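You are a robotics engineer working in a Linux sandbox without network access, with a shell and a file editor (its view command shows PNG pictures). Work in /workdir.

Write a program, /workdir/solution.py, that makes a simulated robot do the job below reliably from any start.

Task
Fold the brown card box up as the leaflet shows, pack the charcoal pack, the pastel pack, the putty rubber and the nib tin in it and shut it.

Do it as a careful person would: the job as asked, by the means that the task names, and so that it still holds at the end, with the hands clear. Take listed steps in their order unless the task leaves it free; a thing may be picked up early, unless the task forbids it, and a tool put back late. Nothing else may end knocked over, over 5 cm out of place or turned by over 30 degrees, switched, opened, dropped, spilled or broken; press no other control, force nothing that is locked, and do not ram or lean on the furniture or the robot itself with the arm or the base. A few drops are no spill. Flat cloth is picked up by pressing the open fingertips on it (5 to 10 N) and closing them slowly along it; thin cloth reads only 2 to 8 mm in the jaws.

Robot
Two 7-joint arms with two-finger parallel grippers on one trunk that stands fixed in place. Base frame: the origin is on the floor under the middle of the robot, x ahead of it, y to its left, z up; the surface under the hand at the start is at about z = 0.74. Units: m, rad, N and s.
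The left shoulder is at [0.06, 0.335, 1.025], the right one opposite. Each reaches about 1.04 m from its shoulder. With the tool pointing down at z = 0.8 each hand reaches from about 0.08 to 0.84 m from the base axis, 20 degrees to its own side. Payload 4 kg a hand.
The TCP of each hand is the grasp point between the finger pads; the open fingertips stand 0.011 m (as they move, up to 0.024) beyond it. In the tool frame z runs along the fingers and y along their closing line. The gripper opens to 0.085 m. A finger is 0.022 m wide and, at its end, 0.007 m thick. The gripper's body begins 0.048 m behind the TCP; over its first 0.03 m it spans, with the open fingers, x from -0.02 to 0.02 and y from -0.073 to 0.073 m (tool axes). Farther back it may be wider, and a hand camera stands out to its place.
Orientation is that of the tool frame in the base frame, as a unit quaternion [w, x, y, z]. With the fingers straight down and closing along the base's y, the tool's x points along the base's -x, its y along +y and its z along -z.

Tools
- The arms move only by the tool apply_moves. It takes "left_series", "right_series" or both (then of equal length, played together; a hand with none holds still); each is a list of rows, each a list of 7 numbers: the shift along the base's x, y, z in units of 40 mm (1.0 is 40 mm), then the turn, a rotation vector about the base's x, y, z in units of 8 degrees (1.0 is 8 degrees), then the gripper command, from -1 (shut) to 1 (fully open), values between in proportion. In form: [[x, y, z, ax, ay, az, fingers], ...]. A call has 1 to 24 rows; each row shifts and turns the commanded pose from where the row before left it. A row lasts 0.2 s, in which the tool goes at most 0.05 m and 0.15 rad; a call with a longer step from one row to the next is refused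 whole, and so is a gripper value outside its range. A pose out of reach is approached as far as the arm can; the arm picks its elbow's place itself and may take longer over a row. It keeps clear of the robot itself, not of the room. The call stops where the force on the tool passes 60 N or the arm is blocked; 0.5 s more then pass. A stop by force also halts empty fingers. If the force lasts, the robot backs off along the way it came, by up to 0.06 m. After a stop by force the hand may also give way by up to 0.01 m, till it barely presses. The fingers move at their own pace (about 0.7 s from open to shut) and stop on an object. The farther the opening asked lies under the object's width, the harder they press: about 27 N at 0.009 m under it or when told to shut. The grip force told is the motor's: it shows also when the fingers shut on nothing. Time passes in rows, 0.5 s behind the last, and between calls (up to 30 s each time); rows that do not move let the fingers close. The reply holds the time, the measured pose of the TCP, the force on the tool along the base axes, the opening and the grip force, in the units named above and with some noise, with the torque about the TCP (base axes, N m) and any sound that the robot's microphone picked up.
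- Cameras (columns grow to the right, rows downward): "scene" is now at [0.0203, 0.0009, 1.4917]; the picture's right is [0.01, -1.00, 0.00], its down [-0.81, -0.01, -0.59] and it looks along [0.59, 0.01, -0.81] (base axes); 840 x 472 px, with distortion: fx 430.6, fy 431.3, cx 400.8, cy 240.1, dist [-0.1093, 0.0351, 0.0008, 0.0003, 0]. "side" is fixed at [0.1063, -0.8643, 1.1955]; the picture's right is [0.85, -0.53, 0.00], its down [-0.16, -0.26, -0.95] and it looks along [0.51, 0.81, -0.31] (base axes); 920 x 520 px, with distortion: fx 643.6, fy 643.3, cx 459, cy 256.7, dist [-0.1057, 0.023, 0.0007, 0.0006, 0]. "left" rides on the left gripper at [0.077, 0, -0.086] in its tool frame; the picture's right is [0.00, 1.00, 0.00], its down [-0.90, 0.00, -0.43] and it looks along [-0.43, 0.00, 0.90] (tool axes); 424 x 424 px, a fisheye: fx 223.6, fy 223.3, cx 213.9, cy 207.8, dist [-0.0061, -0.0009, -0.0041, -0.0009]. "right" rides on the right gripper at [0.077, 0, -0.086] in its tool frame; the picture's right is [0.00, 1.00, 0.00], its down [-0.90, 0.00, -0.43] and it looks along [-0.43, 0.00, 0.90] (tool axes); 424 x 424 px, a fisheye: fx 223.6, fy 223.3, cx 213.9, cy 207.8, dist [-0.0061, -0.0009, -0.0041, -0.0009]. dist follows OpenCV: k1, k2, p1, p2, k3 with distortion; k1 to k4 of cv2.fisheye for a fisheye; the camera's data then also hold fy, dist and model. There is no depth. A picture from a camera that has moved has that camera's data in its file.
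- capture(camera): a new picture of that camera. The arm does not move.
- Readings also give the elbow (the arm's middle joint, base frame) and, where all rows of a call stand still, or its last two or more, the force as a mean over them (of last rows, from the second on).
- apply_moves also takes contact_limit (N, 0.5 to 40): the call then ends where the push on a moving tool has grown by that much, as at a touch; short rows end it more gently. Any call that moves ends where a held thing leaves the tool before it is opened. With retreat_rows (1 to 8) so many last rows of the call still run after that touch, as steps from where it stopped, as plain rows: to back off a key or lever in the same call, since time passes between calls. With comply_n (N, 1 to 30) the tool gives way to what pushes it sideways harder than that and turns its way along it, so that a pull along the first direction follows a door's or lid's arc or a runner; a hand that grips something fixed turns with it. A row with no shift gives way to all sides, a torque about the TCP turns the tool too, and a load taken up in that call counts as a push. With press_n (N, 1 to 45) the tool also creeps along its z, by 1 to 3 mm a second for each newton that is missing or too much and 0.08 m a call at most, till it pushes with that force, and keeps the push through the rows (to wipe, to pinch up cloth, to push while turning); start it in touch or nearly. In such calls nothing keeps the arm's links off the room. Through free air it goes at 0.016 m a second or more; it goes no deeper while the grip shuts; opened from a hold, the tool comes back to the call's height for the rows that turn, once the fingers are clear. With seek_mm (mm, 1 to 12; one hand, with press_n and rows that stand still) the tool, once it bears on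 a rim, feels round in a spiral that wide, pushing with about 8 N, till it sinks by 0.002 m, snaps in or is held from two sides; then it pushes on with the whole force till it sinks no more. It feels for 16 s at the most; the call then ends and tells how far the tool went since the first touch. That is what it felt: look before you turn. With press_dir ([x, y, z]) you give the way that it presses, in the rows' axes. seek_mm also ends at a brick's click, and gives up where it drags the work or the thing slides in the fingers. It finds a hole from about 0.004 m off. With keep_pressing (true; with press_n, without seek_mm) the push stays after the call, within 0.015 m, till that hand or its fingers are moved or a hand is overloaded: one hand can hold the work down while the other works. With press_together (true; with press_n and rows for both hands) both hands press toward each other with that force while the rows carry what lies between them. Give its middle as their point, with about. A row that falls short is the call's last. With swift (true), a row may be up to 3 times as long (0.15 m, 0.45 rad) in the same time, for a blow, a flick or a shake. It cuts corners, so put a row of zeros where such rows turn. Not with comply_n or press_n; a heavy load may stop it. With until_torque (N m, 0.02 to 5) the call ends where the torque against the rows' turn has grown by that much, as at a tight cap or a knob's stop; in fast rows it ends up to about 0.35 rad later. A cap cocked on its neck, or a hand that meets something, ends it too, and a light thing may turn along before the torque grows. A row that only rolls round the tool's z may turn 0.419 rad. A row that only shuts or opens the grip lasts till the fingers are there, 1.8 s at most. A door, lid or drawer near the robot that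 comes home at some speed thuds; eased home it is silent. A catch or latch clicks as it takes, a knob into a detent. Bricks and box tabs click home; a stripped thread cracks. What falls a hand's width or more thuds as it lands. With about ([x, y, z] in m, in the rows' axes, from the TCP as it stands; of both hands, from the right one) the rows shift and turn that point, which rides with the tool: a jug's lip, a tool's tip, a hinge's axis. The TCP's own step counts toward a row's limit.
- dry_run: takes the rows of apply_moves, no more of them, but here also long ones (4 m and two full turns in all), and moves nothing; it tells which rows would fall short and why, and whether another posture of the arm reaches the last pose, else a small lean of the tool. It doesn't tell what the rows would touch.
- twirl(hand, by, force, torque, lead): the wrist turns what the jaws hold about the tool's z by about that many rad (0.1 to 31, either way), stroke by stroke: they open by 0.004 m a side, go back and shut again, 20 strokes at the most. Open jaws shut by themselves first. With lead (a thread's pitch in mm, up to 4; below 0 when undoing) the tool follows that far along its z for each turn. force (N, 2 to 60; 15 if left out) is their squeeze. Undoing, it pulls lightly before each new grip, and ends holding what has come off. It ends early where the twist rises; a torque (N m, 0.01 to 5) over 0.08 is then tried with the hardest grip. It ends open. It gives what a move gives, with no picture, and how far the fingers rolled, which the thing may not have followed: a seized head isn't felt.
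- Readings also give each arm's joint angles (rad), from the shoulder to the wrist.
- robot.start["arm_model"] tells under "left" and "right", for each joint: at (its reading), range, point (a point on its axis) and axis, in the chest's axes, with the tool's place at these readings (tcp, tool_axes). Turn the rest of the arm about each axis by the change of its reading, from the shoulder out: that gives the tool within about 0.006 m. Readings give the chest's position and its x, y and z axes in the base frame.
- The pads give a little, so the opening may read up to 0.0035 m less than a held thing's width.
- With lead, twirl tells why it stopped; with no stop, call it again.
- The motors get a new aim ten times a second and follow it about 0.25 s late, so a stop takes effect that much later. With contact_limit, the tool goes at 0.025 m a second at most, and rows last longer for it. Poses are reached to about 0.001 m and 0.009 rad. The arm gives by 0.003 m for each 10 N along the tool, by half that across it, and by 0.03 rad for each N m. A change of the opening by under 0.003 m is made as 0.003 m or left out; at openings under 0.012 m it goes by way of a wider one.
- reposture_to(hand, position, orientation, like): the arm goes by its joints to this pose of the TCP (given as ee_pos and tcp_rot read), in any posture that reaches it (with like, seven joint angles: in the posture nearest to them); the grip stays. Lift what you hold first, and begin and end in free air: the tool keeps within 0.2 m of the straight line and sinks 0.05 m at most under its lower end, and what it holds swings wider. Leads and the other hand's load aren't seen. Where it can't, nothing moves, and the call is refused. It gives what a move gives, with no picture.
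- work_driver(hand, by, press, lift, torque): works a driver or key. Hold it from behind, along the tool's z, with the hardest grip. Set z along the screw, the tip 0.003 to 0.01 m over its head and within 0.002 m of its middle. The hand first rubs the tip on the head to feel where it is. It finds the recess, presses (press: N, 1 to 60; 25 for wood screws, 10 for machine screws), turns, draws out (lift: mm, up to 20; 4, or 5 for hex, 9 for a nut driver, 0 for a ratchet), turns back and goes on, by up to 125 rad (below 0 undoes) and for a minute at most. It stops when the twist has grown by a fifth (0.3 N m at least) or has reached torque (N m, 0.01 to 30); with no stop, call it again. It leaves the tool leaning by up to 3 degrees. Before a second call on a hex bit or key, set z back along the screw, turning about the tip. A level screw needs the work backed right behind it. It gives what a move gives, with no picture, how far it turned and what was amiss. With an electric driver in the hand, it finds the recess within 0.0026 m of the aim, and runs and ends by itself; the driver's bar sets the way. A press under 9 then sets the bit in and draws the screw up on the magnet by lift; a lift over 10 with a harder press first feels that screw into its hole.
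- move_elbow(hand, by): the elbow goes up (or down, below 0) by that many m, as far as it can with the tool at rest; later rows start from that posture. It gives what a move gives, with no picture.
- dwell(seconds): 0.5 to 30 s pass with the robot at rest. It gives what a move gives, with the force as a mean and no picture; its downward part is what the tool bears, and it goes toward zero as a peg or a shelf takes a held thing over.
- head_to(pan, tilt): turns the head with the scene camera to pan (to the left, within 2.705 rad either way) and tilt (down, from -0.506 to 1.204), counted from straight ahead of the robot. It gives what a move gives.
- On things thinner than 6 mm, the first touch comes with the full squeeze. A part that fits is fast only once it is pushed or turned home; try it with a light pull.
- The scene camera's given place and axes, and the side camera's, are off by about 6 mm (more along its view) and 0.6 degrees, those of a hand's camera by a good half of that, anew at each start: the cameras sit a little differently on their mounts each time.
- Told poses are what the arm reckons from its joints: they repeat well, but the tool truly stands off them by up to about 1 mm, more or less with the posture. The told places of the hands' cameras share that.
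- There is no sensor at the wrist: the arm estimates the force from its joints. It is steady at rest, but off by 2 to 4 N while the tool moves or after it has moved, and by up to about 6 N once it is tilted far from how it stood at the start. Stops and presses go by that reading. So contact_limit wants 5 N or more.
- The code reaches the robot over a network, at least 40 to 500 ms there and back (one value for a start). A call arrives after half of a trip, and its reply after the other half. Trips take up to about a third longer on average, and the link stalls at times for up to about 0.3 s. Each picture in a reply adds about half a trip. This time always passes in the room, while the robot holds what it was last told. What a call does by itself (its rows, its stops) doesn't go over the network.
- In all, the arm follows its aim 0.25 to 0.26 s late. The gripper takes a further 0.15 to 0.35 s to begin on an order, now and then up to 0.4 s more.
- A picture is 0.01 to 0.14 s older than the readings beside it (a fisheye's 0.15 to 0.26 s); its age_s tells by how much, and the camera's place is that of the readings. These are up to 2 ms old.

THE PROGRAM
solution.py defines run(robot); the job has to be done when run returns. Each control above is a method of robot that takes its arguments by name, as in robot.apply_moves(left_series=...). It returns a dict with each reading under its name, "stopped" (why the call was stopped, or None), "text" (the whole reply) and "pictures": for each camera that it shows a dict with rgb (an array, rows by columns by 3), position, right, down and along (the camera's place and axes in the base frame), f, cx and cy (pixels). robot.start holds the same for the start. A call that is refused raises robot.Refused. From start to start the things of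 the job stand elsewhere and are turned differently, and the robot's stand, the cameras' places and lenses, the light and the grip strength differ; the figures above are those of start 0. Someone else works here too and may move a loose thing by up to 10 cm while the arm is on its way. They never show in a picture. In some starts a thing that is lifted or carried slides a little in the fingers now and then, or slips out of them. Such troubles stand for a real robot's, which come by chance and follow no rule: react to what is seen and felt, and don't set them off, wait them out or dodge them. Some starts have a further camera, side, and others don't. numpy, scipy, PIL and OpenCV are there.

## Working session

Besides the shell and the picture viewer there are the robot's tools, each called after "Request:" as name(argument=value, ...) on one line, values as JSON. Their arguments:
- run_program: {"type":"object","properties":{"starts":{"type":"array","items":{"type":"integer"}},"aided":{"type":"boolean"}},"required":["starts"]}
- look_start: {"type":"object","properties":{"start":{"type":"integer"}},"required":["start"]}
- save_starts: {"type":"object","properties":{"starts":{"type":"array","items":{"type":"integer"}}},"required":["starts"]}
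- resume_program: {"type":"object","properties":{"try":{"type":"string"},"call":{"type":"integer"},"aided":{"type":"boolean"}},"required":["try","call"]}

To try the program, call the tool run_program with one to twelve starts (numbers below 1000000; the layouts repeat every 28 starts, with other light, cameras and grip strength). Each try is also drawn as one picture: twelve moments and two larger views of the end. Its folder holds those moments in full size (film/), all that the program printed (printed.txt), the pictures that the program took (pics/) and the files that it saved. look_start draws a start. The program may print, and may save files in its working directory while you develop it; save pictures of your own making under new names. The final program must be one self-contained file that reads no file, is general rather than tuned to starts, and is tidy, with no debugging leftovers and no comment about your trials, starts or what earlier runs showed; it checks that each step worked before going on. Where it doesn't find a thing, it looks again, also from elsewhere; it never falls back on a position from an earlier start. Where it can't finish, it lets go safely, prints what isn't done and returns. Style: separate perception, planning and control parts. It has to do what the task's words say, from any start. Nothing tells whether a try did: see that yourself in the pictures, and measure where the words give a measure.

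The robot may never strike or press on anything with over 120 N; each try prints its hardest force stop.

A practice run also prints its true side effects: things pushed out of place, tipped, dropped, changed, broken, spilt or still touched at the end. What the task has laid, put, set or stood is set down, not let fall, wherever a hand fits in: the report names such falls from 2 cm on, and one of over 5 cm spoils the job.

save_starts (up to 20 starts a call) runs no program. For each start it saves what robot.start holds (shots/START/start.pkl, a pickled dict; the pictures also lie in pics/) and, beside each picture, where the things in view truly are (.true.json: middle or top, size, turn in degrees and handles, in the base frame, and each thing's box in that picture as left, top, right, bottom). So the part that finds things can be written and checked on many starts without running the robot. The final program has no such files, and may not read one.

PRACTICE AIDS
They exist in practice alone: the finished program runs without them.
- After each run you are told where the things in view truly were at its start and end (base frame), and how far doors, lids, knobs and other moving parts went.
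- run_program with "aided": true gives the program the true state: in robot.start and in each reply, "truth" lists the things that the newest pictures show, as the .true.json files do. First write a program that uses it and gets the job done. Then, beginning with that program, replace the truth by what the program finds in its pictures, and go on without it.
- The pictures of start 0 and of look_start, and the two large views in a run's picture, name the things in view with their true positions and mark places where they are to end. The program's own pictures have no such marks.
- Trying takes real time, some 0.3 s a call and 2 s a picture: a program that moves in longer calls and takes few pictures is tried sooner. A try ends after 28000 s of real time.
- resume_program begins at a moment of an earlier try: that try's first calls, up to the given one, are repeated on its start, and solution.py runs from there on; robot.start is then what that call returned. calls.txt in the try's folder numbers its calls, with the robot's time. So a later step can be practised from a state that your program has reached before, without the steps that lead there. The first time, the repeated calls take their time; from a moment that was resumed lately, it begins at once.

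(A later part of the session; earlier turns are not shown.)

Request:
run_program(starts=[172,173,174,175,176,177,178,179,180,181,182,194])

```text
start 172: the program ran to its end; ended at 1532 s after 524 calls; force stops 0; side effects: none; picture: runs/064_start172/film.png
truly, at the start (base frame, m): brown card box middle [0.503, 0.227, 0.741], turned -105.0 degrees; charcoal pack middle [0.567, -0.249, 0.757], turned 168.0 degrees; brown card box inside top [0.505, 0.226, 0.743], turned -105.0 degrees; pastel pack middle [0.586, -0.182, 0.757], turned 166.0 degrees; putty rubber middle [0.605, -0.114, 0.756], turned 163.0 degrees; nib tin middle [0.624, -0.047, 0.757], turned 164.0 degrees; brown card box right side middle [0.473, 0.116, 0.741], turned to 0.0 degrees (shut 90.0, open 0.0); brown card box back wall middle [0.6, 0.2, 0.741], turned to -0.0 degrees (shut 90.0, open 0.0); brown card box front wall middle [0.407, 0.253, 0.741], turned to -0.0 degrees (shut 90.0, open 0.0); brown card box wall top middle [0.381, 0.261, 0.741], turned to -0.0 degrees (shut 90.0, open 0.0); brown card box left side middle [0.534, 0.338, 0.741], turned to 0.0 degrees (shut 90.0, open 0.0); brown card box right back ear middle [0.569, 0.089, 0.741], turned to 0.0 degrees (shut 90.0, open 0.0); brown card box right front ear middle [0.374, 0.143, 0.741], turned to -0.0 degrees (shut 90.0, open 0.0); goods board middle [0.596, -0.145, 0.744], turned 164.0 degrees; brown card box inner wall middle [0.355, 0.268, 0.741], turned to 0.0 degrees (shut 90.0, open 0.0); brown card box left back ear middle [0.63, 0.311, 0.741], turned to 0.0 degrees (shut 90.0, open 0.0)
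truly, at the end (base frame, m): brown card box middle [0.482, 0.104, 0.741], turned -1.0 degrees; charcoal pack middle [0.477, 0.108, 0.752], turned 90.0 degrees; brown card box inside top [0.482, 0.106, 0.743], turned -1.0 degrees; pastel pack middle [0.431, 0.107, 0.752], turned 89.0 degrees; putty rubber middle [0.529, 0.079, 0.751], turned 88.0 degrees; nib tin middle [0.532, 0.132, 0.752], turned 134.0 degrees; brown card box left back ear middle [0.418, 0.179, 0.765], turned to 89.4 degrees (shut 90.0, open 0.0); brown card box back wall middle [0.483, 0.182, 0.765], turned to 87.5 degrees (shut 90.0, open 0.0); brown card box right back ear middle [0.549, 0.177, 0.765], turned to 89.5 degrees (shut 90.0, open 0.0); brown card box lid middle [0.482, 0.111, 0.786], turned to 94.8 degrees (shut 90.0, open 0.0); brown card box left lid wing middle [0.397, 0.11, 0.768], turned to 95.7 degrees (shut 90.0, open 0.0); goods board middle [0.596, -0.145, 0.744], turned 164.0 degrees; brown card box left side middle [0.391, 0.106, 0.765], turned to 89.6 degrees (shut 90.0, open 0.0); brown card box right lid wing middle [0.569, 0.108, 0.768], turned to 90.7 degrees (shut 90.0, open 0.0); brown card box right side middle [0.574, 0.103, 0.765], turned to 89.6 degrees (shut 90.0, open 0.0); brown card box wall top middle [0.481, 0.031, 0.789], turned to 86.2 degrees (shut 90.0, open 0.0)
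truly, parts that move: brown card box right side turns from 90 (shut) to 0 (open) degrees: 0 at the start, 0 to 146.4 on the way, 89.6 at the end; brown card box back wall turns from 90 (shut) to 0 (open) degrees: -0 at the start, -0.9 to 90.6 on the way, 87.5 at the end; brown card box front wall turns from 90 (shut) to 0 (open) degrees: -0 at the start, -0 to 90.7 on the way, 89.4 at the end; brown card box wall top turns from 90 (shut) to 0 (open) degrees: -0 at the start, -0 to 91.1 on the way, 86.2 at the end; brown card box left side turns from 90 (shut) to 0 (open) degrees: 0 at the start, 0 to 146.1 on the way, 89.6 at the end; brown card box right back ear turns from 90 (shut) to 0 (open) degrees: 0 at the start, -27.9 to 158.8 on the way, 89.5 at the end; brown card box right front ear turns from 90 (shut) to 0 (open) degrees: -0 at the start, -27.9 to 157.8 on the way, 89.6 at the end; brown card box inner wall turns from 90 (shut) to 0 (open) degrees: 0 at the start, 0 to 127.9 on the way, 93.4 at the end
The box is folded, packed and shut.

start 173: the program ran to its end; ended at 1608 s after 529 calls; force stops 0; side effects: none; picture: runs/064_start173/film.png
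truly, at the start (base frame, m): brown card box middle [0.428, 0.158, 0.741], turned -118.0 degrees; charcoal pack middle [0.353, -0.074, 0.757], turned 17.0 degrees; brown card box inside top [0.429, 0.157, 0.743], turned -118.0 degrees; pastel pack middle [0.37, -0.142, 0.757], turned 15.0 degrees; putty rubber middle [0.387, -0.21, 0.756], turned 13.0 degrees; nib tin middle [0.403, -0.278, 0.757], turned 14.0 degrees; brown card box back wall middle [0.516, 0.11, 0.741], turned to -0.0 degrees (shut 90.0, open 0.0); brown card box left back ear middle [0.57, 0.212, 0.741], turned to 0.0 degrees (shut 90.0, open 0.0); brown card box left side middle [0.483, 0.259, 0.741], turned to 0.0 degrees (shut 90.0, open 0.0); brown card box lid middle [0.6, 0.065, 0.741], turned to 0.0 degrees (shut 90.0, open 0.0); brown card box left lid wing middle [0.652, 0.156, 0.741], turned to 0.0 degrees (shut 90.0, open 0.0); brown card box right back ear middle [0.461, 0.009, 0.741], turned to 0.0 degrees (shut 90.0, open 0.0); goods board middle [0.379, -0.178, 0.744], turned 14.0 degrees; brown card box front wall middle [0.34, 0.205, 0.741], turned to -0.0 degrees (shut 90.0, open 0.0); brown card box right side middle [0.373, 0.056, 0.741], turned to 0.0 degrees (shut 90.0, open 0.0); brown card box left front ear middle [0.392, 0.308, 0.741], turned to -0.0 degrees (shut 90.0, open 0.0)
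truly, at the end (base frame, m): brown card box middle [0.394, 0.181, 0.741], turned -1.0 degrees; charcoal pack middle [0.389, 0.186, 0.752], turned -89.0 degrees; brown card box inside top [0.394, 0.182, 0.743], turned -1.0 degrees; pastel pack middle [0.346, 0.187, 0.752], turned -91.0 degrees; putty rubber middle [0.444, 0.158, 0.751], turned -91.0 degrees; nib tin middle [0.446, 0.209, 0.752], turned 78.0 degrees; brown card box back wall middle [0.396, 0.258, 0.765], turned to 87.5 degrees (shut 90.0, open 0.0); brown card box right back ear middle [0.461, 0.253, 0.765], turned to 89.6 degrees (shut 90.0, open 0.0); brown card box left back ear middle [0.33, 0.255, 0.765], turned to 89.5 degrees (shut 90.0, open 0.0); goods board middle [0.379, -0.179, 0.744], turned 14.0 degrees; brown card box lid middle [0.395, 0.188, 0.786], turned to 94.8 degrees (shut 90.0, open 0.0); brown card box right lid wing middle [0.481, 0.184, 0.768], turned to 92.7 degrees (shut 90.0, open 0.0); brown card box left lid wing middle [0.309, 0.187, 0.768], turned to 94.6 degrees (shut 90.0, open 0.0); brown card box right side middle [0.486, 0.179, 0.765], turned to 89.6 degrees (shut 90.0, open 0.0); brown card box left side middle [0.303, 0.182, 0.765], turned to 89.6 degrees (shut 90.0, open 0.0); brown card box wall top middle [0.393, 0.107, 0.789], turned to 81.8 degrees (shut 90.0, open 0.0)
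truly, parts that move: brown card box back wall turns from 90 (shut) to 0 (open) degrees: -0 at the start, -0.9 to 90.8 on the way, 87.5 at the end; brown card box left back ear turns from 90 (shut) to 0 (open) degrees: 0 at the start, -27.4 to 157.4 on the way, 89.5 at the end; brown card box left side turns from 90 (shut) to 0 (open) degrees: 0 at the start, 0 to 146 on the way, 89.6 at the end; brown card box lid turns from 90 (shut) to 0 (open) degrees: 0 at the start, -0.8 to 94.8 on the way, 94.8 at the end; brown card box left lid wing turns from 90 (shut) to 0 (open) degrees: 0 at the start, 0 to 160.7 on the way, 94.6 at the end; brown card box right back ear turns from 90 (shut) to 0 (open) degrees: 0 at the start, -27.6 to 157.3 on the way, 89.6 at the end; brown card box front wall turns from 90 (shut) to 0 (open) degrees: -0 at the start, -0 to 90.7 on the way, 89.5 at the end; brown card box right side turns from 90 (shut) to 0 (open) degrees: 0 at the start, 0 to 146 on the way, 89.6 at the end
Trying to pack the nib tin: it slipped out of the fingers.
The box is folded, packed and shut.

start 174: the program ran to its end; ended at 1407 s after 491 calls; force stops 0; side effects: none; picture: runs/064_start174/film.png
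truly, at the start (base frame, m): brown card box middle [0.395, 0.139, 0.741], turned -76.0 degrees; charcoal pack middle [0.549, -0.084, 0.757], turned -76.0 degrees; brown card box inside top [0.397, 0.139, 0.743], turned -76.0 degrees; pastel pack middle [0.48, -0.097, 0.757], turned -78.0 degrees; putty rubber middle [0.412, -0.11, 0.756], turned -80.0 degrees; nib tin middle [0.343, -0.123, 0.757], turned -79.0 degrees; brown card box back wall middle [0.493, 0.163, 0.741], turned to -0.0 degrees (shut 90.0, open 0.0); brown card box lid middle [0.585, 0.185, 0.741], turned to 0.0 degrees (shut 90.0, open 0.0); goods board middle [0.443, -0.104, 0.744], turned -79.0 degrees; brown card box left back ear middle [0.465, 0.274, 0.741], turned to 0.0 degrees (shut 90.0, open 0.0); brown card box left lid wing middle [0.563, 0.288, 0.741], turned to 0.0 degrees (shut 90.0, open 0.0); brown card box right back ear middle [0.519, 0.051, 0.741], turned to 0.0 degrees (shut 90.0, open 0.0); brown card box right lid wing middle [0.613, 0.084, 0.741], turned to 0.0 degrees (shut 90.0, open 0.0); box leaflet middle [0.721, -0.32, 0.873], turned -86.0 degrees; brown card box left side middle [0.368, 0.251, 0.741], turned to 0.0 degrees (shut 90.0, open 0.0); brown card box lid flap middle [0.673, 0.207, 0.741], turned to 0.0 degrees (shut 90.0, open 0.0)
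truly, at the end (base frame, m): brown card box middle [0.475, 0.126, 0.741], turned 0.0 degrees; charcoal pack middle [0.469, 0.13, 0.752], turned -89.0 degrees; brown card box inside top [0.475, 0.128, 0.743], turned 0.0 degrees; pastel pack middle [0.425, 0.129, 0.752], turned -89.0 degrees; putty rubber middle [0.524, 0.103, 0.751], turned -90.0 degrees; nib tin middle [0.525, 0.153, 0.752], turned -110.0 degrees; brown card box left back ear middle [0.411, 0.2, 0.765], turned to 89.6 degrees (shut 90.0, open 0.0); brown card box back wall middle [0.476, 0.204, 0.765], turned to 87.5 degrees (shut 90.0, open 0.0); brown card box right back ear middle [0.541, 0.199, 0.765], turned to 89.8 degrees (shut 90.0, open 0.0); goods board middle [0.444, -0.103, 0.744], turned -79.0 degrees; brown card box lid middle [0.475, 0.133, 0.785], turned to 95.1 degrees (shut 90.0, open 0.0); brown card box left lid wing middle [0.39, 0.131, 0.767], turned to 94.6 degrees (shut 90.0, open 0.0); brown card box left side middle [0.384, 0.126, 0.765], turned to 89.7 degrees (shut 90.0, open 0.0); box leaflet middle [0.721, -0.32, 0.873], turned -86.0 degrees; yellow t-shirt middle [0.532, 0.684, 0.775], its own corners (two of the hem, then the upper outer ends) [[0.507, 0.744, 0.741], [0.554, 0.693, 0.741], [0.52, 0.58, 0.742], [0.492, 0.66, 0.741]], the middle of its top edge [0.511, 0.668, 0.817], 17% lying open; brown card box right lid wing middle [0.562, 0.13, 0.767], turned to 91.8 degrees (shut 90.0, open 0.0)
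truly, parts that move: brown card box back wall turns from 90 (shut) to 0 (open) degrees: -0 at the start, -1 to 90.6 on the way, 87.5 at the end; brown card box lid turns from 90 (shut) to 0 (open) degrees: 0 at the start, -1.1 to 95.1 on the way, 95.1 at the end; brown card box left back ear turns from 90 (shut) to 0 (open) degrees: 0 at the start, -27.9 to 157.4 on the way, 89.6 at the end; brown card box left lid wing turns from 90 (shut) to 0 (open) degrees: 0 at the start, 0 to 160.4 on the way, 94.6 at the end; brown card box right back ear turns from 90 (shut) to 0 (open) degrees: 0 at the start, -19 to 157.9 on the way, 89.8 at the end; brown card box right lid wing turns from 90 (shut) to 0 (open) degrees: 0 at the start, 0 to 155.9 on the way, 91.8 at the end; brown card box left side turns from 90 (shut) to 0 (open) degrees: 0 at the start, 0 to 146.7 on the way, 89.7 at the end; brown card box lid flap turns from 90 (shut) to 0 (open) degrees: 0 at the start, 0 to 108.5 on the way, 83.4 at the end
The box is folded, packed and shut.

start 175: the program ran to its end; ended at 1307 s after 495 calls; force stops 0; side effects: none; picture: runs/064_start175/film.png
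truly, at the start (base frame, m): brown card box middle [0.383, 0.016, 0.741], turned -34.0 degrees; charcoal pack middle [0.554, -0.386, 0.757], turned -131.0 degrees; brown card box inside top [0.384, 0.017, 0.743], turned -34.0 degrees; pastel pack middle [0.504, -0.337, 0.757], turned -133.0 degrees; putty rubber middle [0.454, -0.288, 0.756], turned -135.0 degrees; nib tin middle [0.404, -0.239, 0.757], turned -134.0 degrees; brown card box front wall middle [0.327, -0.067, 0.741], turned to -0.0 degrees (shut 90.0, open 0.0); brown card box back wall middle [0.44, 0.099, 0.741], turned to -0.0 degrees (shut 90.0, open 0.0); brown card box left side middle [0.288, 0.081, 0.741], turned to 0.0 degrees (shut 90.0, open 0.0); brown card box wall top middle [0.311, -0.089, 0.741], turned to -0.0 degrees (shut 90.0, open 0.0); brown card box right side middle [0.478, -0.049, 0.741], turned to 0.0 degrees (shut 90.0, open 0.0); brown card box inner wall middle [0.297, -0.111, 0.741], turned to 0.0 degrees (shut 90.0, open 0.0); brown card box left front ear middle [0.23, -0.004, 0.741], turned to -0.0 degrees (shut 90.0, open 0.0); brown card box right front ear middle [0.42, -0.133, 0.741], turned to -0.0 degrees (shut 90.0, open 0.0); brown card box left back ear middle [0.344, 0.163, 0.741], turned to 0.0 degrees (shut 90.0, open 0.0); brown card box right back ear middle [0.534, 0.034, 0.741], turned to 0.0 degrees (shut 90.0, open 0.0)
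truly, at the end (base frame, m): brown card box middle [0.402, 0.162, 0.741], turned 0.0 degrees; charcoal pack middle [0.397, 0.166, 0.752], turned -90.0 degrees; brown card box inside top [0.402, 0.164, 0.743], turned 0.0 degrees; pastel pack middle [0.352, 0.167, 0.752], turned -91.0 degrees; putty rubber middle [0.448, 0.141, 0.751], turned -90.0 degrees; nib tin middle [0.451, 0.191, 0.752], turned -165.0 degrees; goods board middle [0.477, -0.31, 0.744], turned -134.0 degrees; brown card box back wall middle [0.402, 0.24, 0.765], turned to 87.5 degrees (shut 90.0, open 0.0); brown card box left back ear middle [0.337, 0.236, 0.765], turned to 89.5 degrees (shut 90.0, open 0.0); brown card box right back ear middle [0.467, 0.235, 0.765], turned to 89.7 degrees (shut 90.0, open 0.0); yellow t-shirt middle [0.532, 0.584, 0.775], its own corners (two of the hem, then the upper outer ends) [[0.506, 0.644, 0.741], [0.554, 0.593, 0.741], [0.52, 0.48, 0.741], [0.492, 0.56, 0.741]], the middle of its top edge [0.511, 0.568, 0.817], 17% lying open; brown card box lid middle [0.402, 0.169, 0.785], turned to 95.1 degrees (shut 90.0, open 0.0); brown card box left lid wing middle [0.316, 0.167, 0.767], turned to 93.6 degrees (shut 90.0, open 0.0); brown card box right lid wing middle [0.488, 0.167, 0.767], turned to 92.5 degrees (shut 90.0, open 0.0); brown card box left side middle [0.31, 0.163, 0.765], turned to 89.7 degrees (shut 90.0, open 0.0); brown card box right side middle [0.493, 0.162, 0.765], turned to 89.7 degrees (shut 90.0, open 0.0)
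truly, parts that move: brown card box front wall turns from 90 (shut) to 0 (open) degrees: -0 at the start, -0 to 90.7 on the way, 89.6 at the end; brown card box back wall turns from 90 (shut) to 0 (open) degrees: -0 at the start, -1.1 to 90.9 on the way, 87.5 at the end; brown card box left side turns from 90 (shut) to 0 (open) degrees: 0 at the start, 0 to 146.5 on the way, 89.7 at the end; brown card box wall top turns from 90 (shut) to 0 (open) degrees: -0 at the start, -0 to 82.5 on the way, 79.6 at the end; brown card box right side turns from 90 (shut) to 0 (open) degrees: 0 at the start, 0 to 144 on the way, 89.7 at the end; brown card box inner wall turns from 90 (shut) to 0 (open) degrees: 0 at the start, 0 to 126.7 on the way, 100.2 at the end; brown card box left front ear turns from 90 (shut) to 0 (open) degrees: -0 at the start, -27.9 to 158 on the way, 89.6 at the end; brown card box right front ear turns from 90 (shut) to 0 (open) degrees: -0 at the start, -22 to 157.8 on the way, 89.6 at the end
The box is folded, packed and shut.

start 176: the program ran to its end; ended at 1550 s after 541 calls; force stops 0; side effects: none; picture: runs/064_start176/film.png
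truly, at the start (base frame, m): brown card box middle [0.403, 0.019, 0.741], turned -30.0 degrees; charcoal pack middle [0.284, -0.287, 0.757], turned 86.0 degrees; brown card box inside top [0.404, 0.021, 0.743], turned -30.0 degrees; pastel pack middle [0.353, -0.296, 0.757], turned 84.0 degrees; putty rubber middle [0.423, -0.305, 0.756], turned 81.0 degrees; nib tin middle [0.492, -0.314, 0.757], turned 82.0 degrees; brown card box left side middle [0.304, 0.078, 0.741], turned to 0.0 degrees (shut 90.0, open 0.0); brown card box front wall middle [0.352, -0.067, 0.741], turned to -0.0 degrees (shut 90.0, open 0.0); brown card box back wall middle [0.454, 0.106, 0.741], turned to -0.0 degrees (shut 90.0, open 0.0); brown card box wall top middle [0.339, -0.09, 0.741], turned to -0.0 degrees (shut 90.0, open 0.0); brown card box left front ear middle [0.252, -0.011, 0.741], turned to -0.0 degrees (shut 90.0, open 0.0); brown card box right side middle [0.502, -0.039, 0.741], turned to 0.0 degrees (shut 90.0, open 0.0); brown card box left back ear middle [0.354, 0.164, 0.741], turned to 0.0 degrees (shut 90.0, open 0.0); brown card box inner wall middle [0.325, -0.113, 0.741], turned to 0.0 degrees (shut 90.0, open 0.0); brown card box right front ear middle [0.45, -0.127, 0.741], turned to -0.0 degrees (shut 90.0, open 0.0); brown card box right back ear middle [0.552, 0.047, 0.741], turned to 0.0 degrees (shut 90.0, open 0.0)
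truly, at the end (base frame, m): brown card box middle [0.493, 0.086, 0.741], turned 0.0 degrees; charcoal pack middle [0.488, 0.088, 0.752], turned 93.0 degrees; brown card box inside top [0.493, 0.087, 0.743], turned 0.0 degrees; pastel pack middle [0.443, 0.09, 0.752], turned 90.0 degrees; putty rubber middle [0.542, 0.063, 0.751], turned 91.0 degrees; nib tin middle [0.543, 0.114, 0.752], turned 46.0 degrees; goods board middle [0.391, -0.301, 0.744], turned 82.0 degrees; yellow t-shirt middle [0.532, 0.584, 0.775], its own corners (two of the hem, then the upper outer ends) [[0.506, 0.644, 0.741], [0.554, 0.593, 0.741], [0.519, 0.481, 0.743], [0.492, 0.56, 0.741]], the middle of its top edge [0.511, 0.568, 0.817], 17% lying open; brown card box left back ear middle [0.428, 0.159, 0.765], turned to 89.5 degrees (shut 90.0, open 0.0); brown card box back wall middle [0.493, 0.163, 0.765], turned to 87.5 degrees (shut 90.0, open 0.0); brown card box right back ear middle [0.559, 0.159, 0.765], turned to 89.6 degrees (shut 90.0, open 0.0); brown card box lid middle [0.493, 0.093, 0.786], turned to 94.6 degrees (shut 90.0, open 0.0); brown card box left lid wing middle [0.408, 0.09, 0.768], turned to 93.7 degrees (shut 90.0, open 0.0); brown card box left side middle [0.402, 0.085, 0.765], turned to 89.6 degrees (shut 90.0, open 0.0); brown card box wall top middle [0.493, 0.012, 0.789], turned to 81.6 degrees (shut 90.0, open 0.0); brown card box left front ear middle [0.431, 0.012, 0.765], turned to 89.6 degrees (shut 90.0, open 0.0)
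truly, parts that move: brown card box left side turns from 90 (shut) to 0 (open) degrees: 0 at the start, 0 to 142.7 on the way, 89.6 at the end; brown card box front wall turns from 90 (shut) to 0 (open) degrees: -0 at the start, -0 to 90.8 on the way, 89.5 at the end; brown card box back wall turns from 90 (shut) to 0 (open) degrees: -0 at the start, -1.3 to 90.7 on the way, 87.5 at the end; brown card box wall top turns from 90 (shut) to 0 (open) degrees: -0 at the start, -0 to 84 on the way, 81.6 at the end; brown card box left front ear turns from 90 (shut) to 0 (open) degrees: -0 at the start, -18.4 to 158.4 on the way, 89.6 at the end; brown card box right side turns from 90 (shut) to 0 (open) degrees: 0 at the start, 0 to 146 on the way, 89.6 at the end; brown card box left back ear turns from 90 (shut) to 0 (open) degrees: 0 at the start, -18.4 to 157.9 on the way, 89.5 at the end; brown card box inner wall turns from 90 (shut) to 0 (open) degrees: 0 at the start, 0 to 126.2 on the way, 98.8 at the end
Trying to pack the pastel pack: it slipped out of the fingers.
Trying to pack the nib tin: the right hand closed and missed it.
The box is folded, packed and shut.

start 177: the program ran to its end; ended at 1453 s after 554 calls; force stops 0; side effects: none; picture: runs/064_start177/film.png
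truly, at the start (base frame, m): brown card box middle [0.384, 0.215, 0.741], turned -66.0 degrees; charcoal pack middle [0.555, 0.027, 0.757], turned -18.0 degrees; brown card box inside top [0.386, 0.216, 0.743], turned -66.0 degrees; pastel pack middle [0.529, -0.038, 0.757], turned -21.0 degrees; putty rubber middle [0.503, -0.103, 0.756], turned -23.0 degrees; nib tin middle [0.477, -0.168, 0.757], turned -22.0 degrees; brown card box back wall middle [0.476, 0.256, 0.741], turned to -0.0 degrees (shut 90.0, open 0.0); brown card box left back ear middle [0.429, 0.361, 0.741], turned to 0.0 degrees (shut 90.0, open 0.0); brown card box lid middle [0.563, 0.294, 0.741], turned to 0.0 degrees (shut 90.0, open 0.0); brown card box left lid wing middle [0.523, 0.392, 0.741], turned to 0.0 degrees (shut 90.0, open 0.0); brown card box left side middle [0.337, 0.321, 0.741], turned to 0.0 degrees (shut 90.0, open 0.0); brown card box right back ear middle [0.522, 0.151, 0.741], turned to 0.0 degrees (shut 90.0, open 0.0); brown card box right lid wing middle [0.608, 0.2, 0.741], turned to 0.0 degrees (shut 90.0, open 0.0); brown card box right side middle [0.431, 0.11, 0.741], turned to 0.0 degrees (shut 90.0, open 0.0); goods board middle [0.515, -0.073, 0.744], turned -22.0 degrees; brown card box lid flap middle [0.645, 0.331, 0.741], turned to 0.0 degrees (shut 90.0, open 0.0)
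truly, at the end (base frame, m): brown card box middle [0.439, 0.156, 0.741], turned -1.0 degrees; charcoal pack middle [0.434, 0.16, 0.752], turned -91.0 degrees; brown card box inside top [0.439, 0.158, 0.743], turned -1.0 degrees; pastel pack middle [0.389, 0.16, 0.752], turned -92.0 degrees; putty rubber middle [0.486, 0.132, 0.751], turned -90.0 degrees; nib tin middle [0.489, 0.183, 0.752], turned -53.0 degrees; brown card box left back ear middle [0.375, 0.231, 0.765], turned to 89.4 degrees (shut 90.0, open 0.0); brown card box back wall middle [0.44, 0.234, 0.765], turned to 87.5 degrees (shut 90.0, open 0.0); brown card box right back ear middle [0.505, 0.228, 0.765], turned to 89.8 degrees (shut 90.0, open 0.0); brown card box lid middle [0.439, 0.163, 0.785], turned to 95.1 degrees (shut 90.0, open 0.0); brown card box left lid wing middle [0.354, 0.162, 0.767], turned to 95.0 degrees (shut 90.0, open 0.0); brown card box left side middle [0.347, 0.157, 0.765], turned to 89.7 degrees (shut 90.0, open 0.0); brown card box right lid wing middle [0.526, 0.16, 0.767], turned to 90.2 degrees (shut 90.0, open 0.0); brown card box right side middle [0.531, 0.155, 0.765], turned to 89.7 degrees (shut 90.0, open 0.0); goods board middle [0.515, -0.076, 0.744], turned -22.0 degrees; brown card box wall top middle [0.438, 0.083, 0.789], turned to 84.7 degrees (shut 90.0, open 0.0)
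truly, parts that move: brown card box back wall turns from 90 (shut) to 0 (open) degrees: -0 at the start, -1 to 90.6 on the way, 87.5 at the end; brown card box left back ear turns from 90 (shut) to 0 (open) degrees: 0 at the start, -27.9 to 158.3 on the way, 89.4 at the end; brown card box lid turns from 90 (shut) to 0 (open) degrees: 0 at the start, -1 to 95.1 on the way, 95.1 at the end; brown card box left lid wing turns from 90 (shut) to 0 (open) degrees: 0 at the start, 0 to 160.8 on the way, 95 at the end; brown card box left side turns from 90 (shut) to 0 (open) degrees: 0 at the start, 0 to 146.7 on the way, 89.7 at the end; brown card box right back ear turns from 90 (shut) to 0 (open) degrees: 0 at the start, -26.2 to 158.2 on the way, 89.8 at the end; brown card box right lid wing turns from 90 (shut) to 0 (open) degrees: 0 at the start, 0 to 153.2 on the way, 90.2 at the end; brown card box right side turns from 90 (shut) to 0 (open) degrees: 0 at the start, 0 to 145.5 on the way, 89.7 at the end
The box is folded, packed and shut.

start 178: the program ran to its end; ended at 1252 s after 497 calls; force stops 0; side effects: none; picture: runs/064_start178/film.png
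truly, at the start (base frame, m): brown card box middle [0.448, 0.204, 0.741], turned -109.0 degrees; charcoal pack middle [0.363, -0.029, 0.757], turned 29.0 degrees; brown card box inside top [0.45, 0.203, 0.743], turned -109.0 degrees; pastel pack middle [0.393, -0.092, 0.757], turned 27.0 degrees; putty rubber middle [0.423, -0.156, 0.756], turned 24.0 degrees; nib tin middle [0.453, -0.219, 0.757], turned 25.0 degrees; goods board middle [0.41, -0.127, 0.744], turned 25.0 degrees; brown card box right side middle [0.411, 0.095, 0.741], turned to 0.0 degrees (shut 90.0, open 0.0); brown card box front wall middle [0.353, 0.236, 0.741], turned to -0.0 degrees (shut 90.0, open 0.0); brown card box back wall middle [0.543, 0.171, 0.741], turned to -0.0 degrees (shut 90.0, open 0.0); brown card box right front ear middle [0.314, 0.128, 0.741], turned to -0.0 degrees (shut 90.0, open 0.0); brown card box right back ear middle [0.505, 0.063, 0.741], turned to 0.0 degrees (shut 90.0, open 0.0); brown card box wall top middle [0.328, 0.245, 0.741], turned to -0.0 degrees (shut 90.0, open 0.0); brown card box inner wall middle [0.303, 0.254, 0.741], turned to 0.0 degrees (shut 90.0, open 0.0); brown card box left side middle [0.485, 0.313, 0.741], turned to 0.0 degrees (shut 90.0, open 0.0); brown card box left front ear middle [0.388, 0.346, 0.741], turned to -0.0 degrees (shut 90.0, open 0.0)
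truly, at the end (base frame, m): brown card box middle [0.377, 0.194, 0.741], turned -11.0 degrees; charcoal pack middle [0.372, 0.199, 0.752], turned 80.0 degrees; brown card box inside top [0.377, 0.196, 0.743], turned -11.0 degrees; pastel pack middle [0.328, 0.207, 0.752], turned 79.0 degrees; putty rubber middle [0.42, 0.164, 0.751], turned 79.0 degrees; nib tin middle [0.431, 0.216, 0.752], turned -16.0 degrees; brown card box back wall middle [0.392, 0.27, 0.765], turned to 87.5 degrees (shut 90.0, open 0.0); brown card box left back ear middle [0.327, 0.279, 0.765], turned to 89.4 degrees (shut 90.0, open 0.0); brown card box right back ear middle [0.455, 0.254, 0.765], turned to 89.4 degrees (shut 90.0, open 0.0); brown card box lid middle [0.378, 0.201, 0.785], turned to 95.1 degrees (shut 90.0, open 0.0); brown card box left lid wing middle [0.294, 0.215, 0.767], turned to 96.2 degrees (shut 90.0, open 0.0); brown card box left side middle [0.287, 0.211, 0.765], turned to 89.7 degrees (shut 90.0, open 0.0); brown card box right lid wing middle [0.462, 0.183, 0.767], turned to 94.3 degrees (shut 90.0, open 0.0); goods board middle [0.41, -0.127, 0.744], turned 25.0 degrees; brown card box right side middle [0.467, 0.177, 0.765], turned to 89.7 degrees (shut 90.0, open 0.0); brown card box wall top middle [0.363, 0.122, 0.789], turned to 85.4 degrees (shut 90.0, open 0.0)
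truly, parts that move: brown card box right side turns from 90 (shut) to 0 (open) degrees: 0 at the start, 0 to 145.7 on the way, 89.7 at the end; brown card box front wall turns from 90 (shut) to 0 (open) degrees: -0 at the start, -0 to 90.7 on the way, 89.4 at the end; brown card box back wall turns from 90 (shut) to 0 (open) degrees: -0 at the start, -1 to 90.6 on the way, 87.5 at the end; brown card box right front ear turns from 90 (shut) to 0 (open) degrees: -0 at the start, -26.8 to 158.9 on the way, 89.6 at the end; brown card box right back ear turns from 90 (shut) to 0 (open) degrees: 0 at the start, -26.8 to 157.2 on the way, 89.4 at the end; brown card box wall top turns from 90 (shut) to 0 (open) degrees: -0 at the start, -0 to 91.2 on the way, 85.4 at the end; brown card box inner wall turns from 90 (shut) to 0 (open) degrees: 0 at the start, 0 to 127.1 on the way, 93.7 at the end; brown card box left side turns from 90 (shut) to 0 (open) degrees: 0 at the start, 0 to 146.1 on the way, 89.7 at the end
The box is folded, packed and shut.

start 179: the program ran to its end; ended at 1475 s after 525 calls; force stops 0; side effects: none; picture: runs/064_start179/film.png
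truly, at the start (base frame, m): brown card box middle [0.459, 0.068, 0.741], turned -80.0 degrees; charcoal pack middle [0.481, -0.203, 0.757], turned 103.0 degrees; brown card box inside top [0.461, 0.069, 0.743], turned -80.0 degrees; pastel pack middle [0.551, -0.192, 0.757], turned 100.0 degrees; putty rubber middle [0.62, -0.181, 0.756], turned 98.0 degrees; nib tin middle [0.689, -0.169, 0.757], turned 99.0 degrees; brown card box back wall middle [0.558, 0.086, 0.741], turned to -0.0 degrees (shut 90.0, open 0.0); brown card box left back ear middle [0.538, 0.199, 0.741], turned to 0.0 degrees (shut 90.0, open 0.0); brown card box left side middle [0.439, 0.182, 0.741], turned to 0.0 degrees (shut 90.0, open 0.0); brown card box lid middle [0.652, 0.102, 0.741], turned to -0.0 degrees (shut 90.0, open 0.0); brown card box left lid wing middle [0.636, 0.206, 0.741], turned to 0.0 degrees (shut 90.0, open 0.0); brown card box right back ear middle [0.578, -0.027, 0.741], turned to 0.0 degrees (shut 90.0, open 0.0); brown card box right side middle [0.479, -0.045, 0.741], turned to 0.0 degrees (shut 90.0, open 0.0); brown card box front wall middle [0.361, 0.051, 0.741], turned to -0.0 degrees (shut 90.0, open 0.0); goods board middle [0.588, -0.186, 0.744], turned 99.0 degrees; brown card box right lid wing middle [0.673, 0.0, 0.741], turned to 0.0 degrees (shut 90.0, open 0.0)
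truly, at the end (base frame, m): brown card box middle [0.421, 0.158, 0.741], turned -1.0 degrees; charcoal pack middle [0.421, 0.161, 0.752], turned 92.0 degrees; brown card box inside top [0.421, 0.16, 0.743], turned -1.0 degrees; pastel pack middle [0.369, 0.165, 0.752], turned 89.0 degrees; putty rubber middle [0.466, 0.136, 0.751], turned 91.0 degrees; nib tin middle [0.468, 0.188, 0.752], turned 66.0 degrees; brown card box back wall middle [0.422, 0.235, 0.765], turned to 89.9 degrees (shut 90.0, open 0.0); brown card box left back ear middle [0.356, 0.233, 0.765], turned to 89.6 degrees (shut 90.0, open 0.0); brown card box right back ear middle [0.487, 0.231, 0.765], turned to 89.6 degrees (shut 90.0, open 0.0); brown card box lid middle [0.421, 0.163, 0.787], turned to 91.7 degrees (shut 90.0, open 0.0); brown card box left lid wing middle [0.335, 0.162, 0.769], turned to 94.9 degrees (shut 90.0, open 0.0); brown card box left side middle [0.329, 0.16, 0.765], turned to 89.3 degrees (shut 90.0, open 0.0); brown card box right lid wing middle [0.506, 0.16, 0.769], turned to 95.3 degrees (shut 90.0, open 0.0); goods board middle [0.589, -0.185, 0.744], turned 99.0 degrees; brown card box right side middle [0.513, 0.157, 0.765], turned to 89.2 degrees (shut 90.0, open 0.0); brown card box wall top middle [0.42, 0.085, 0.789], turned to 79.2 degrees (shut 90.0, open 0.0)
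truly, parts that move: brown card box back wall turns from 90 (shut) to 0 (open) degrees: -0 at the start, -1.1 to 90.6 on the way, 89.9 at the end; brown card box left back ear turns from 90 (shut) to 0 (open) degrees: 0 at the start, -27.9 to 157.6 on the way, 89.6 at the end; brown card box left side turns from 90 (shut) to 0 (open) degrees: 0 at the start, 0 to 146.5 on the way, 89.3 at the end; brown card box lid turns from 90 (shut) to 0 (open) degrees: -0 at the start, -0.7 to 91.7 on the way, 91.7 at the end; brown card box left lid wing turns from 90 (shut) to 0 (open) degrees: 0 at the start, 0 to 159.8 on the way, 94.9 at the end; brown card box right back ear turns from 90 (shut) to 0 (open) degrees: 0 at the start, -27.4 to 158 on the way, 89.6 at the end; brown card box right side turns from 90 (shut) to 0 (open) degrees: 0 at the start, 0 to 146 on the way, 89.2 at the end; brown card box front wall turns from 90 (shut) to 0 (open) degrees: -0 at the start, -0 to 90.7 on the way, 89.6 at the end
Trying to pack the pastel pack: it slipped out of the fingers.
Trying to shut the lid: stopped in row 8 (right hand): the force on the tool changed by as much as was asked; the commanded pose now lies on the row's line, as far along as the tool got.
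The box is folded, packed and shut.

start 180: the program ran to its end; ended at 1597 s after 564 calls; force stops 0; side effects: none; picture: runs/064_start180/film.png
truly, at the start (base frame, m): brown card box middle [0.55, 0.276, 0.741], turned -110.0 degrees; charcoal pack middle [0.334, -0.063, 0.757], turned 72.0 degrees; brown card box inside top [0.552, 0.276, 0.743], turned -110.0 degrees; pastel pack middle [0.4, -0.088, 0.757], turned 70.0 degrees; putty rubber middle [0.465, -0.113, 0.756], turned 68.0 degrees; nib tin middle [0.53, -0.139, 0.757], turned 69.0 degrees; brown card box front wall middle [0.456, 0.31, 0.741], turned to -0.0 degrees (shut 90.0, open 0.0); brown card box left side middle [0.59, 0.384, 0.741], turned to 0.0 degrees (shut 90.0, open 0.0); brown card box left front ear middle [0.493, 0.419, 0.741], turned to -0.0 degrees (shut 90.0, open 0.0); brown card box wall top middle [0.431, 0.319, 0.741], turned to -0.0 degrees (shut 90.0, open 0.0); brown card box inner wall middle [0.406, 0.328, 0.741], turned to 0.0 degrees (shut 90.0, open 0.0); goods board middle [0.435, -0.102, 0.744], turned 69.0 degrees; brown card box back wall middle [0.645, 0.242, 0.741], turned to -0.0 degrees (shut 90.0, open 0.0); box leaflet middle [0.732, -0.255, 0.873], turned -89.0 degrees; brown card box left back ear middle [0.683, 0.35, 0.741], turned to 0.0 degrees (shut 90.0, open 0.0); brown card box right side middle [0.511, 0.168, 0.741], turned to 0.0 degrees (shut 90.0, open 0.0)
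truly, at the end (base frame, m): brown card box middle [0.392, 0.175, 0.741], turned 9.0 degrees; charcoal pack middle [0.386, 0.178, 0.752], turned 101.0 degrees; brown card box inside top [0.392, 0.177, 0.743], turned 9.0 degrees; pastel pack middle [0.342, 0.173, 0.752], turned 99.0 degrees; putty rubber middle [0.443, 0.161, 0.751], turned 100.0 degrees; nib tin middle [0.436, 0.212, 0.752], turned 52.0 degrees; brown card box right back ear middle [0.445, 0.258, 0.765], turned to 89.6 degrees (shut 90.0, open 0.0); brown card box back wall middle [0.38, 0.252, 0.765], turned to 87.5 degrees (shut 90.0, open 0.0); brown card box left back ear middle [0.316, 0.238, 0.765], turned to 89.5 degrees (shut 90.0, open 0.0); brown card box lid middle [0.391, 0.182, 0.785], turned to 95.1 degrees (shut 90.0, open 0.0); brown card box right lid wing middle [0.477, 0.194, 0.767], turned to 91.9 degrees (shut 90.0, open 0.0); brown card box right side middle [0.483, 0.19, 0.765], turned to 89.7 degrees (shut 90.0, open 0.0); brown card box left lid wing middle [0.306, 0.167, 0.767], turned to 93.2 degrees (shut 90.0, open 0.0); goods board middle [0.435, -0.102, 0.744], turned 69.0 degrees; brown card box left side middle [0.302, 0.161, 0.765], turned to 89.7 degrees (shut 90.0, open 0.0); brown card box wall top middle [0.404, 0.103, 0.789], turned to 78.9 degrees (shut 90.0, open 0.0)
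truly, parts that move: brown card box front wall turns from 90 (shut) to 0 (open) degrees: -0 at the start, -0 to 90.7 on the way, 89.5 at the end; brown card box left side turns from 90 (shut) to 0 (open) degrees: 0 at the start, 0 to 144.9 on the way, 89.7 at the end; brown card box left front ear turns from 90 (shut) to 0 (open) degrees: -0 at the start, -24.4 to 158.7 on the way, 89.6 at the end; brown card box wall top turns from 90 (shut) to 0 (open) degrees: -0 at the start, -0 to 82.5 on the way, 78.9 at the end; brown card box inner wall turns from 90 (shut) to 0 (open) degrees: 0 at the start, 0 to 126.8 on the way, 100.3 at the end; brown card box back wall turns from 90 (shut) to 0 (open) degrees: -0 at the start, -1 to 90.6 on the way, 87.5 at the end; brown card box left back ear turns from 90 (shut) to 0 (open) degrees: 0 at the start, -24.3 to 157.8 on the way, 89.5 at the end; brown card box right side turns from 90 (shut) to 0 (open) degrees: 0 at the start, 0 to 145.4 on the way, 89.7 at the end
Trying to pack the charcoal pack: it slipped out of the fingers.
The box is folded, packed and shut.

start 181: the program ran to its end; ended at 1285 s after 495 calls; force stops 0; side effects: none; picture: runs/064_start181/film.png
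truly, at the start (base frame, m): brown card box middle [0.441, 0.159, 0.741], turned -85.0 degrees; charcoal pack middle [0.53, -0.096, 0.757], turned -65.0 degrees; brown card box inside top [0.442, 0.159, 0.743], turned -85.0 degrees; pastel pack middle [0.465, -0.122, 0.757], turned -67.0 degrees; putty rubber middle [0.4, -0.148, 0.756], turned -69.0 degrees; nib tin middle [0.335, -0.174, 0.757], turned -68.0 degrees; goods board middle [0.43, -0.136, 0.744], turned -68.0 degrees; brown card box front wall middle [0.341, 0.151, 0.741], turned to -0.0 degrees (shut 90.0, open 0.0); brown card box back wall middle [0.54, 0.167, 0.741], turned to -0.0 degrees (shut 90.0, open 0.0); brown card box right side middle [0.45, 0.044, 0.741], turned to 0.0 degrees (shut 90.0, open 0.0); brown card box left side middle [0.431, 0.274, 0.741], turned to 0.0 degrees (shut 90.0, open 0.0); brown card box wall top middle [0.314, 0.149, 0.741], turned to -0.0 degrees (shut 90.0, open 0.0); brown card box inner wall middle [0.287, 0.147, 0.741], turned to -0.0 degrees (shut 90.0, open 0.0); brown card box right front ear middle [0.348, 0.036, 0.741], turned to -0.0 degrees (shut 90.0, open 0.0); brown card box left front ear middle [0.329, 0.266, 0.741], turned to -0.0 degrees (shut 90.0, open 0.0); brown card box right back ear middle [0.549, 0.052, 0.741], turned to 0.0 degrees (shut 90.0, open 0.0)
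truly, at the end (base frame, m): brown card box middle [0.472, 0.126, 0.741], turned -11.0 degrees; charcoal pack middle [0.468, 0.131, 0.752], turned -101.0 degrees; brown card box inside top [0.472, 0.127, 0.743], turned -11.0 degrees; pastel pack middle [0.422, 0.14, 0.752], turned -102.0 degrees; putty rubber middle [0.514, 0.095, 0.751], turned -102.0 degrees; nib tin middle [0.527, 0.146, 0.752], turned -110.0 degrees; brown card box left back ear middle [0.422, 0.21, 0.765], turned to 89.6 degrees (shut 90.0, open 0.0); brown card box back wall middle [0.487, 0.202, 0.765], turned to 87.5 degrees (shut 90.0, open 0.0); goods board middle [0.43, -0.136, 0.744], turned -68.0 degrees; brown card box left lid wing middle [0.389, 0.147, 0.767], turned to 94.4 degrees (shut 90.0, open 0.0); brown card box left side middle [0.382, 0.143, 0.765], turned to 89.7 degrees (shut 90.0, open 0.0); brown card box right back ear middle [0.55, 0.185, 0.765], turned to 89.7 degrees (shut 90.0, open 0.0); brown card box lid middle [0.473, 0.132, 0.785], turned to 95.1 degrees (shut 90.0, open 0.0); brown card box right lid wing middle [0.557, 0.114, 0.767], turned to 93.2 degrees (shut 90.0, open 0.0); brown card box right side middle [0.562, 0.108, 0.765], turned to 89.7 degrees (shut 90.0, open 0.0); brown card box left front ear middle [0.397, 0.065, 0.765], turned to 89.6 degrees (shut 90.0, open 0.0)
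truly, parts that move: brown card box front wall turns from 90 (shut) to 0 (open) degrees: -0 at the start, -0 to 90.7 on the way, 89.6 at the end; brown card box back wall turns from 90 (shut) to 0 (open) degrees: -0 at the start, -1.2 to 90.6 on the way, 87.5 at the end; brown card box right side turns from 90 (shut) to 0 (open) degrees: 0 at the start, 0 to 146 on the way, 89.7 at the end; brown card box left side turns from 90 (shut) to 0 (open) degrees: 0 at the start, 0 to 146.6 on the way, 89.7 at the end; brown card box wall top turns from 90 (shut) to 0 (open) degrees: -0 at the start, -0 to 81.7 on the way, 76.2 at the end; brown card box inner wall turns from 90 (shut) to 0 (open) degrees: -0 at the start, -0 to 130.6 on the way, 102.7 at the end; brown card box right front ear turns from 90 (shut) to 0 (open) degrees: -0 at the start, -27.5 to 158.5 on the way, 89.6 at the end; brown card box left front ear turns from 90 (shut) to 0 (open) degrees: -0 at the start, -27.9 to 157.8 on the way, 89.6 at the end
The box is folded, packed and shut.

start 182: the program ran to its end; ended at 1424 s after 554 calls; force stops 0; side effects: none; picture: runs/064_start182/film.png
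truly, at the start (base frame, m): brown card box middle [0.388, 0.213, 0.741], turned -45.0 degrees; charcoal pack middle [0.55, -0.192, 0.757], turned -116.0 degrees; brown card box inside top [0.389, 0.214, 0.743], turned -45.0 degrees; pastel pack middle [0.489, -0.157, 0.757], turned -118.0 degrees; putty rubber middle [0.428, -0.123, 0.756], turned -121.0 degrees; nib tin middle [0.367, -0.088, 0.757], turned -120.0 degrees; goods board middle [0.456, -0.138, 0.744], turned -120.0 degrees; brown card box right side middle [0.47, 0.131, 0.741], turned to 0.0 degrees (shut 90.0, open 0.0); box leaflet middle [0.803, -0.236, 0.873], turned -100.0 degrees; brown card box back wall middle [0.459, 0.284, 0.741], turned to -0.0 degrees (shut 90.0, open 0.0); brown card box front wall middle [0.317, 0.141, 0.741], turned to -0.0 degrees (shut 90.0, open 0.0); brown card box right back ear middle [0.54, 0.202, 0.741], turned to 0.0 degrees (shut 90.0, open 0.0); brown card box right front ear middle [0.398, 0.059, 0.741], turned to -0.0 degrees (shut 90.0, open 0.0); brown card box wall top middle [0.299, 0.122, 0.741], turned to -0.0 degrees (shut 90.0, open 0.0); brown card box inner wall middle [0.28, 0.104, 0.741], turned to 0.0 degrees (shut 90.0, open 0.0); brown card box left side middle [0.306, 0.294, 0.741], turned to 0.0 degrees (shut 90.0, open 0.0)
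truly, at the end (base frame, m): brown card box middle [0.467, 0.116, 0.741], turned -11.0 degrees; charcoal pack middle [0.462, 0.12, 0.752], turned -100.0 degrees; brown card box inside top [0.468, 0.118, 0.743], turned -11.0 degrees; pastel pack middle [0.417, 0.13, 0.752], turned -101.0 degrees; putty rubber middle [0.51, 0.086, 0.751], turned -101.0 degrees; nib tin middle [0.521, 0.135, 0.752], turned -166.0 degrees; brown card box left back ear middle [0.417, 0.201, 0.765], turned to 89.7 degrees (shut 90.0, open 0.0); brown card box back wall middle [0.482, 0.193, 0.765], turned to 87.5 degrees (shut 90.0, open 0.0); goods board middle [0.456, -0.138, 0.744], turned -120.0 degrees; brown card box left lid wing middle [0.385, 0.137, 0.767], turned to 96.5 degrees (shut 90.0, open 0.0); brown card box right back ear middle [0.545, 0.176, 0.765], turned to 89.9 degrees (shut 90.0, open 0.0); brown card box left side middle [0.377, 0.134, 0.765], turned to 89.7 degrees (shut 90.0, open 0.0); brown card box lid middle [0.469, 0.123, 0.785], turned to 95.1 degrees (shut 90.0, open 0.0); brown card box right lid wing middle [0.552, 0.105, 0.767], turned to 94.1 degrees (shut 90.0, open 0.0); yellow t-shirt middle [0.532, 0.734, 0.775], its own corners (two of the hem, then the upper outer ends) [[0.507, 0.794, 0.741], [0.554, 0.743, 0.741], [0.52, 0.63, 0.742], [0.492, 0.71, 0.741]], the middle of its top edge [0.511, 0.718, 0.817], 17% lying open; brown card box right side middle [0.557, 0.099, 0.765], turned to 89.7 degrees (shut 90.0, open 0.0)
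truly, parts that move: brown card box right side turns from 90 (shut) to 0 (open) degrees: 0 at the start, 0 to 142.3 on the way, 89.7 at the end; brown card box back wall turns from 90 (shut) to 0 (open) degrees: -0 at the start, -0.9 to 90.6 on the way, 87.5 at the end; brown card box front wall turns from 90 (shut) to 0 (open) degrees: -0 at the start, -0 to 90.8 on the way, 89.5 at the end; brown card box right back ear turns from 90 (shut) to 0 (open) degrees: 0 at the start, -17.4 to 160 on the way, 89.9 at the end; brown card box right front ear turns from 90 (shut) to 0 (open) degrees: -0 at the start, -17.4 to 160 on the way, 89.6 at the end; brown card box wall top turns from 90 (shut) to 0 (open) degrees: -0 at the start, -0 to 83.7 on the way, 79.6 at the end; brown card box inner wall turns from 90 (shut) to 0 (open) degrees: 0 at the start, 0 to 125.9 on the way, 99.4 at the end; brown card box left side turns from 90 (shut) to 0 (open) degrees: 0 at the start, 0 to 146.6 on the way, 89.7 at the end
Trying to pack the nib tin: it does not lie as it was seen.
Trying to pack the nib tin: it slipped out of the fingers.
The box is folded, packed and shut.

start 194: the program ran to its end; ended at 1449 s after 498 calls; force stops 0; side effects: none; picture: runs/064_start194/film.png
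truly, at the start (base frame, m): brown card box middle [0.541, 0.206, 0.741], turned -62.0 degrees; charcoal pack middle [0.406, -0.234, 0.757], turned -171.0 degrees; brown card box inside top [0.542, 0.206, 0.743], turned -62.0 degrees; pastel pack middle [0.4, -0.164, 0.757], turned -174.0 degrees; putty rubber middle [0.393, -0.094, 0.756], turned -176.0 degrees; nib tin middle [0.387, -0.025, 0.757], turned -175.0 degrees; brown card box front wall middle [0.452, 0.159, 0.741], turned to -0.0 degrees (shut 90.0, open 0.0); brown card box left side middle [0.488, 0.308, 0.741], turned to 0.0 degrees (shut 90.0, open 0.0); brown card box wall top middle [0.428, 0.147, 0.741], turned to -0.0 degrees (shut 90.0, open 0.0); brown card box left front ear middle [0.397, 0.26, 0.741], turned to -0.0 degrees (shut 90.0, open 0.0); brown card box inner wall middle [0.405, 0.135, 0.741], turned to 0.0 degrees (shut 90.0, open 0.0); brown card box back wall middle [0.63, 0.252, 0.741], turned to -0.0 degrees (shut 90.0, open 0.0); brown card box right side middle [0.594, 0.104, 0.741], turned to 0.0 degrees (shut 90.0, open 0.0); goods board middle [0.396, -0.126, 0.744], turned -175.0 degrees; brown card box left back ear middle [0.576, 0.354, 0.741], turned to 0.0 degrees (shut 90.0, open 0.0); brown card box right front ear middle [0.503, 0.056, 0.741], turned to -0.0 degrees (shut 90.0, open 0.0)
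truly, at the end (base frame, m): brown card box middle [0.461, 0.137, 0.741], turned -10.0 degrees; charcoal pack middle [0.458, 0.144, 0.752], turned 80.0 degrees; brown card box inside top [0.462, 0.138, 0.743], turned -10.0 degrees; pastel pack middle [0.415, 0.15, 0.752], turned 80.0 degrees; putty rubber middle [0.506, 0.106, 0.751], turned 80.0 degrees; nib tin middle [0.517, 0.158, 0.752], turned 144.0 degrees; brown card box left back ear middle [0.411, 0.221, 0.765], turned to 89.4 degrees (shut 90.0, open 0.0); brown card box back wall middle [0.475, 0.213, 0.765], turned to 87.5 degrees (shut 90.0, open 0.0); goods board middle [0.396, -0.126, 0.744], turned -175.0 degrees; brown card box left lid wing middle [0.378, 0.157, 0.768], turned to 93.9 degrees (shut 90.0, open 0.0); brown card box right back ear middle [0.539, 0.197, 0.765], turned to 89.5 degrees (shut 90.0, open 0.0); brown card box lid middle [0.463, 0.144, 0.786], turned to 94.8 degrees (shut 90.0, open 0.0); brown card box left side middle [0.371, 0.153, 0.765], turned to 89.6 degrees (shut 90.0, open 0.0); brown card box right lid wing middle [0.547, 0.126, 0.768], turned to 92.6 degrees (shut 90.0, open 0.0); brown card box right side middle [0.551, 0.12, 0.765], turned to 89.6 degrees (shut 90.0, open 0.0); brown card box wall top middle [0.448, 0.064, 0.789], turned to 86.6 degrees (shut 90.0, open 0.0)
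truly, parts that move: brown card box front wall turns from 90 (shut) to 0 (open) degrees: -0 at the start, -0 to 90.7 on the way, 89.4 at the end; brown card box left side turns from 90 (shut) to 0 (open) degrees: 0 at the start, 0 to 144.8 on the way, 89.6 at the end; brown card box wall top turns from 90 (shut) to 0 (open) degrees: -0 at the start, -0 to 91.3 on the way, 86.6 at the end; brown card box left front ear turns from 90 (shut) to 0 (open) degrees: -0 at the start, -24.4 to 159.1 on the way, 89.6 at the end; brown card box inner wall turns from 90 (shut) to 0 (open) degrees: 0 at the start, 0 to 126 on the way, 93.6 at the end; brown card box back wall turns from 90 (shut) to 0 (open) degrees: -0 at the start, -1.1 to 90.7 on the way, 87.5 at the end; brown card box right side turns from 90 (shut) to 0 (open) degrees: 0 at the start, 0 to 144.3 on the way, 89.6 at the end; brown card box left back ear turns from 90 (shut) to 0 (open) degrees: 0 at the start, -24.3 to 157.1 on the way, 89.4 at the end
The box is folded, packed and shut.
```

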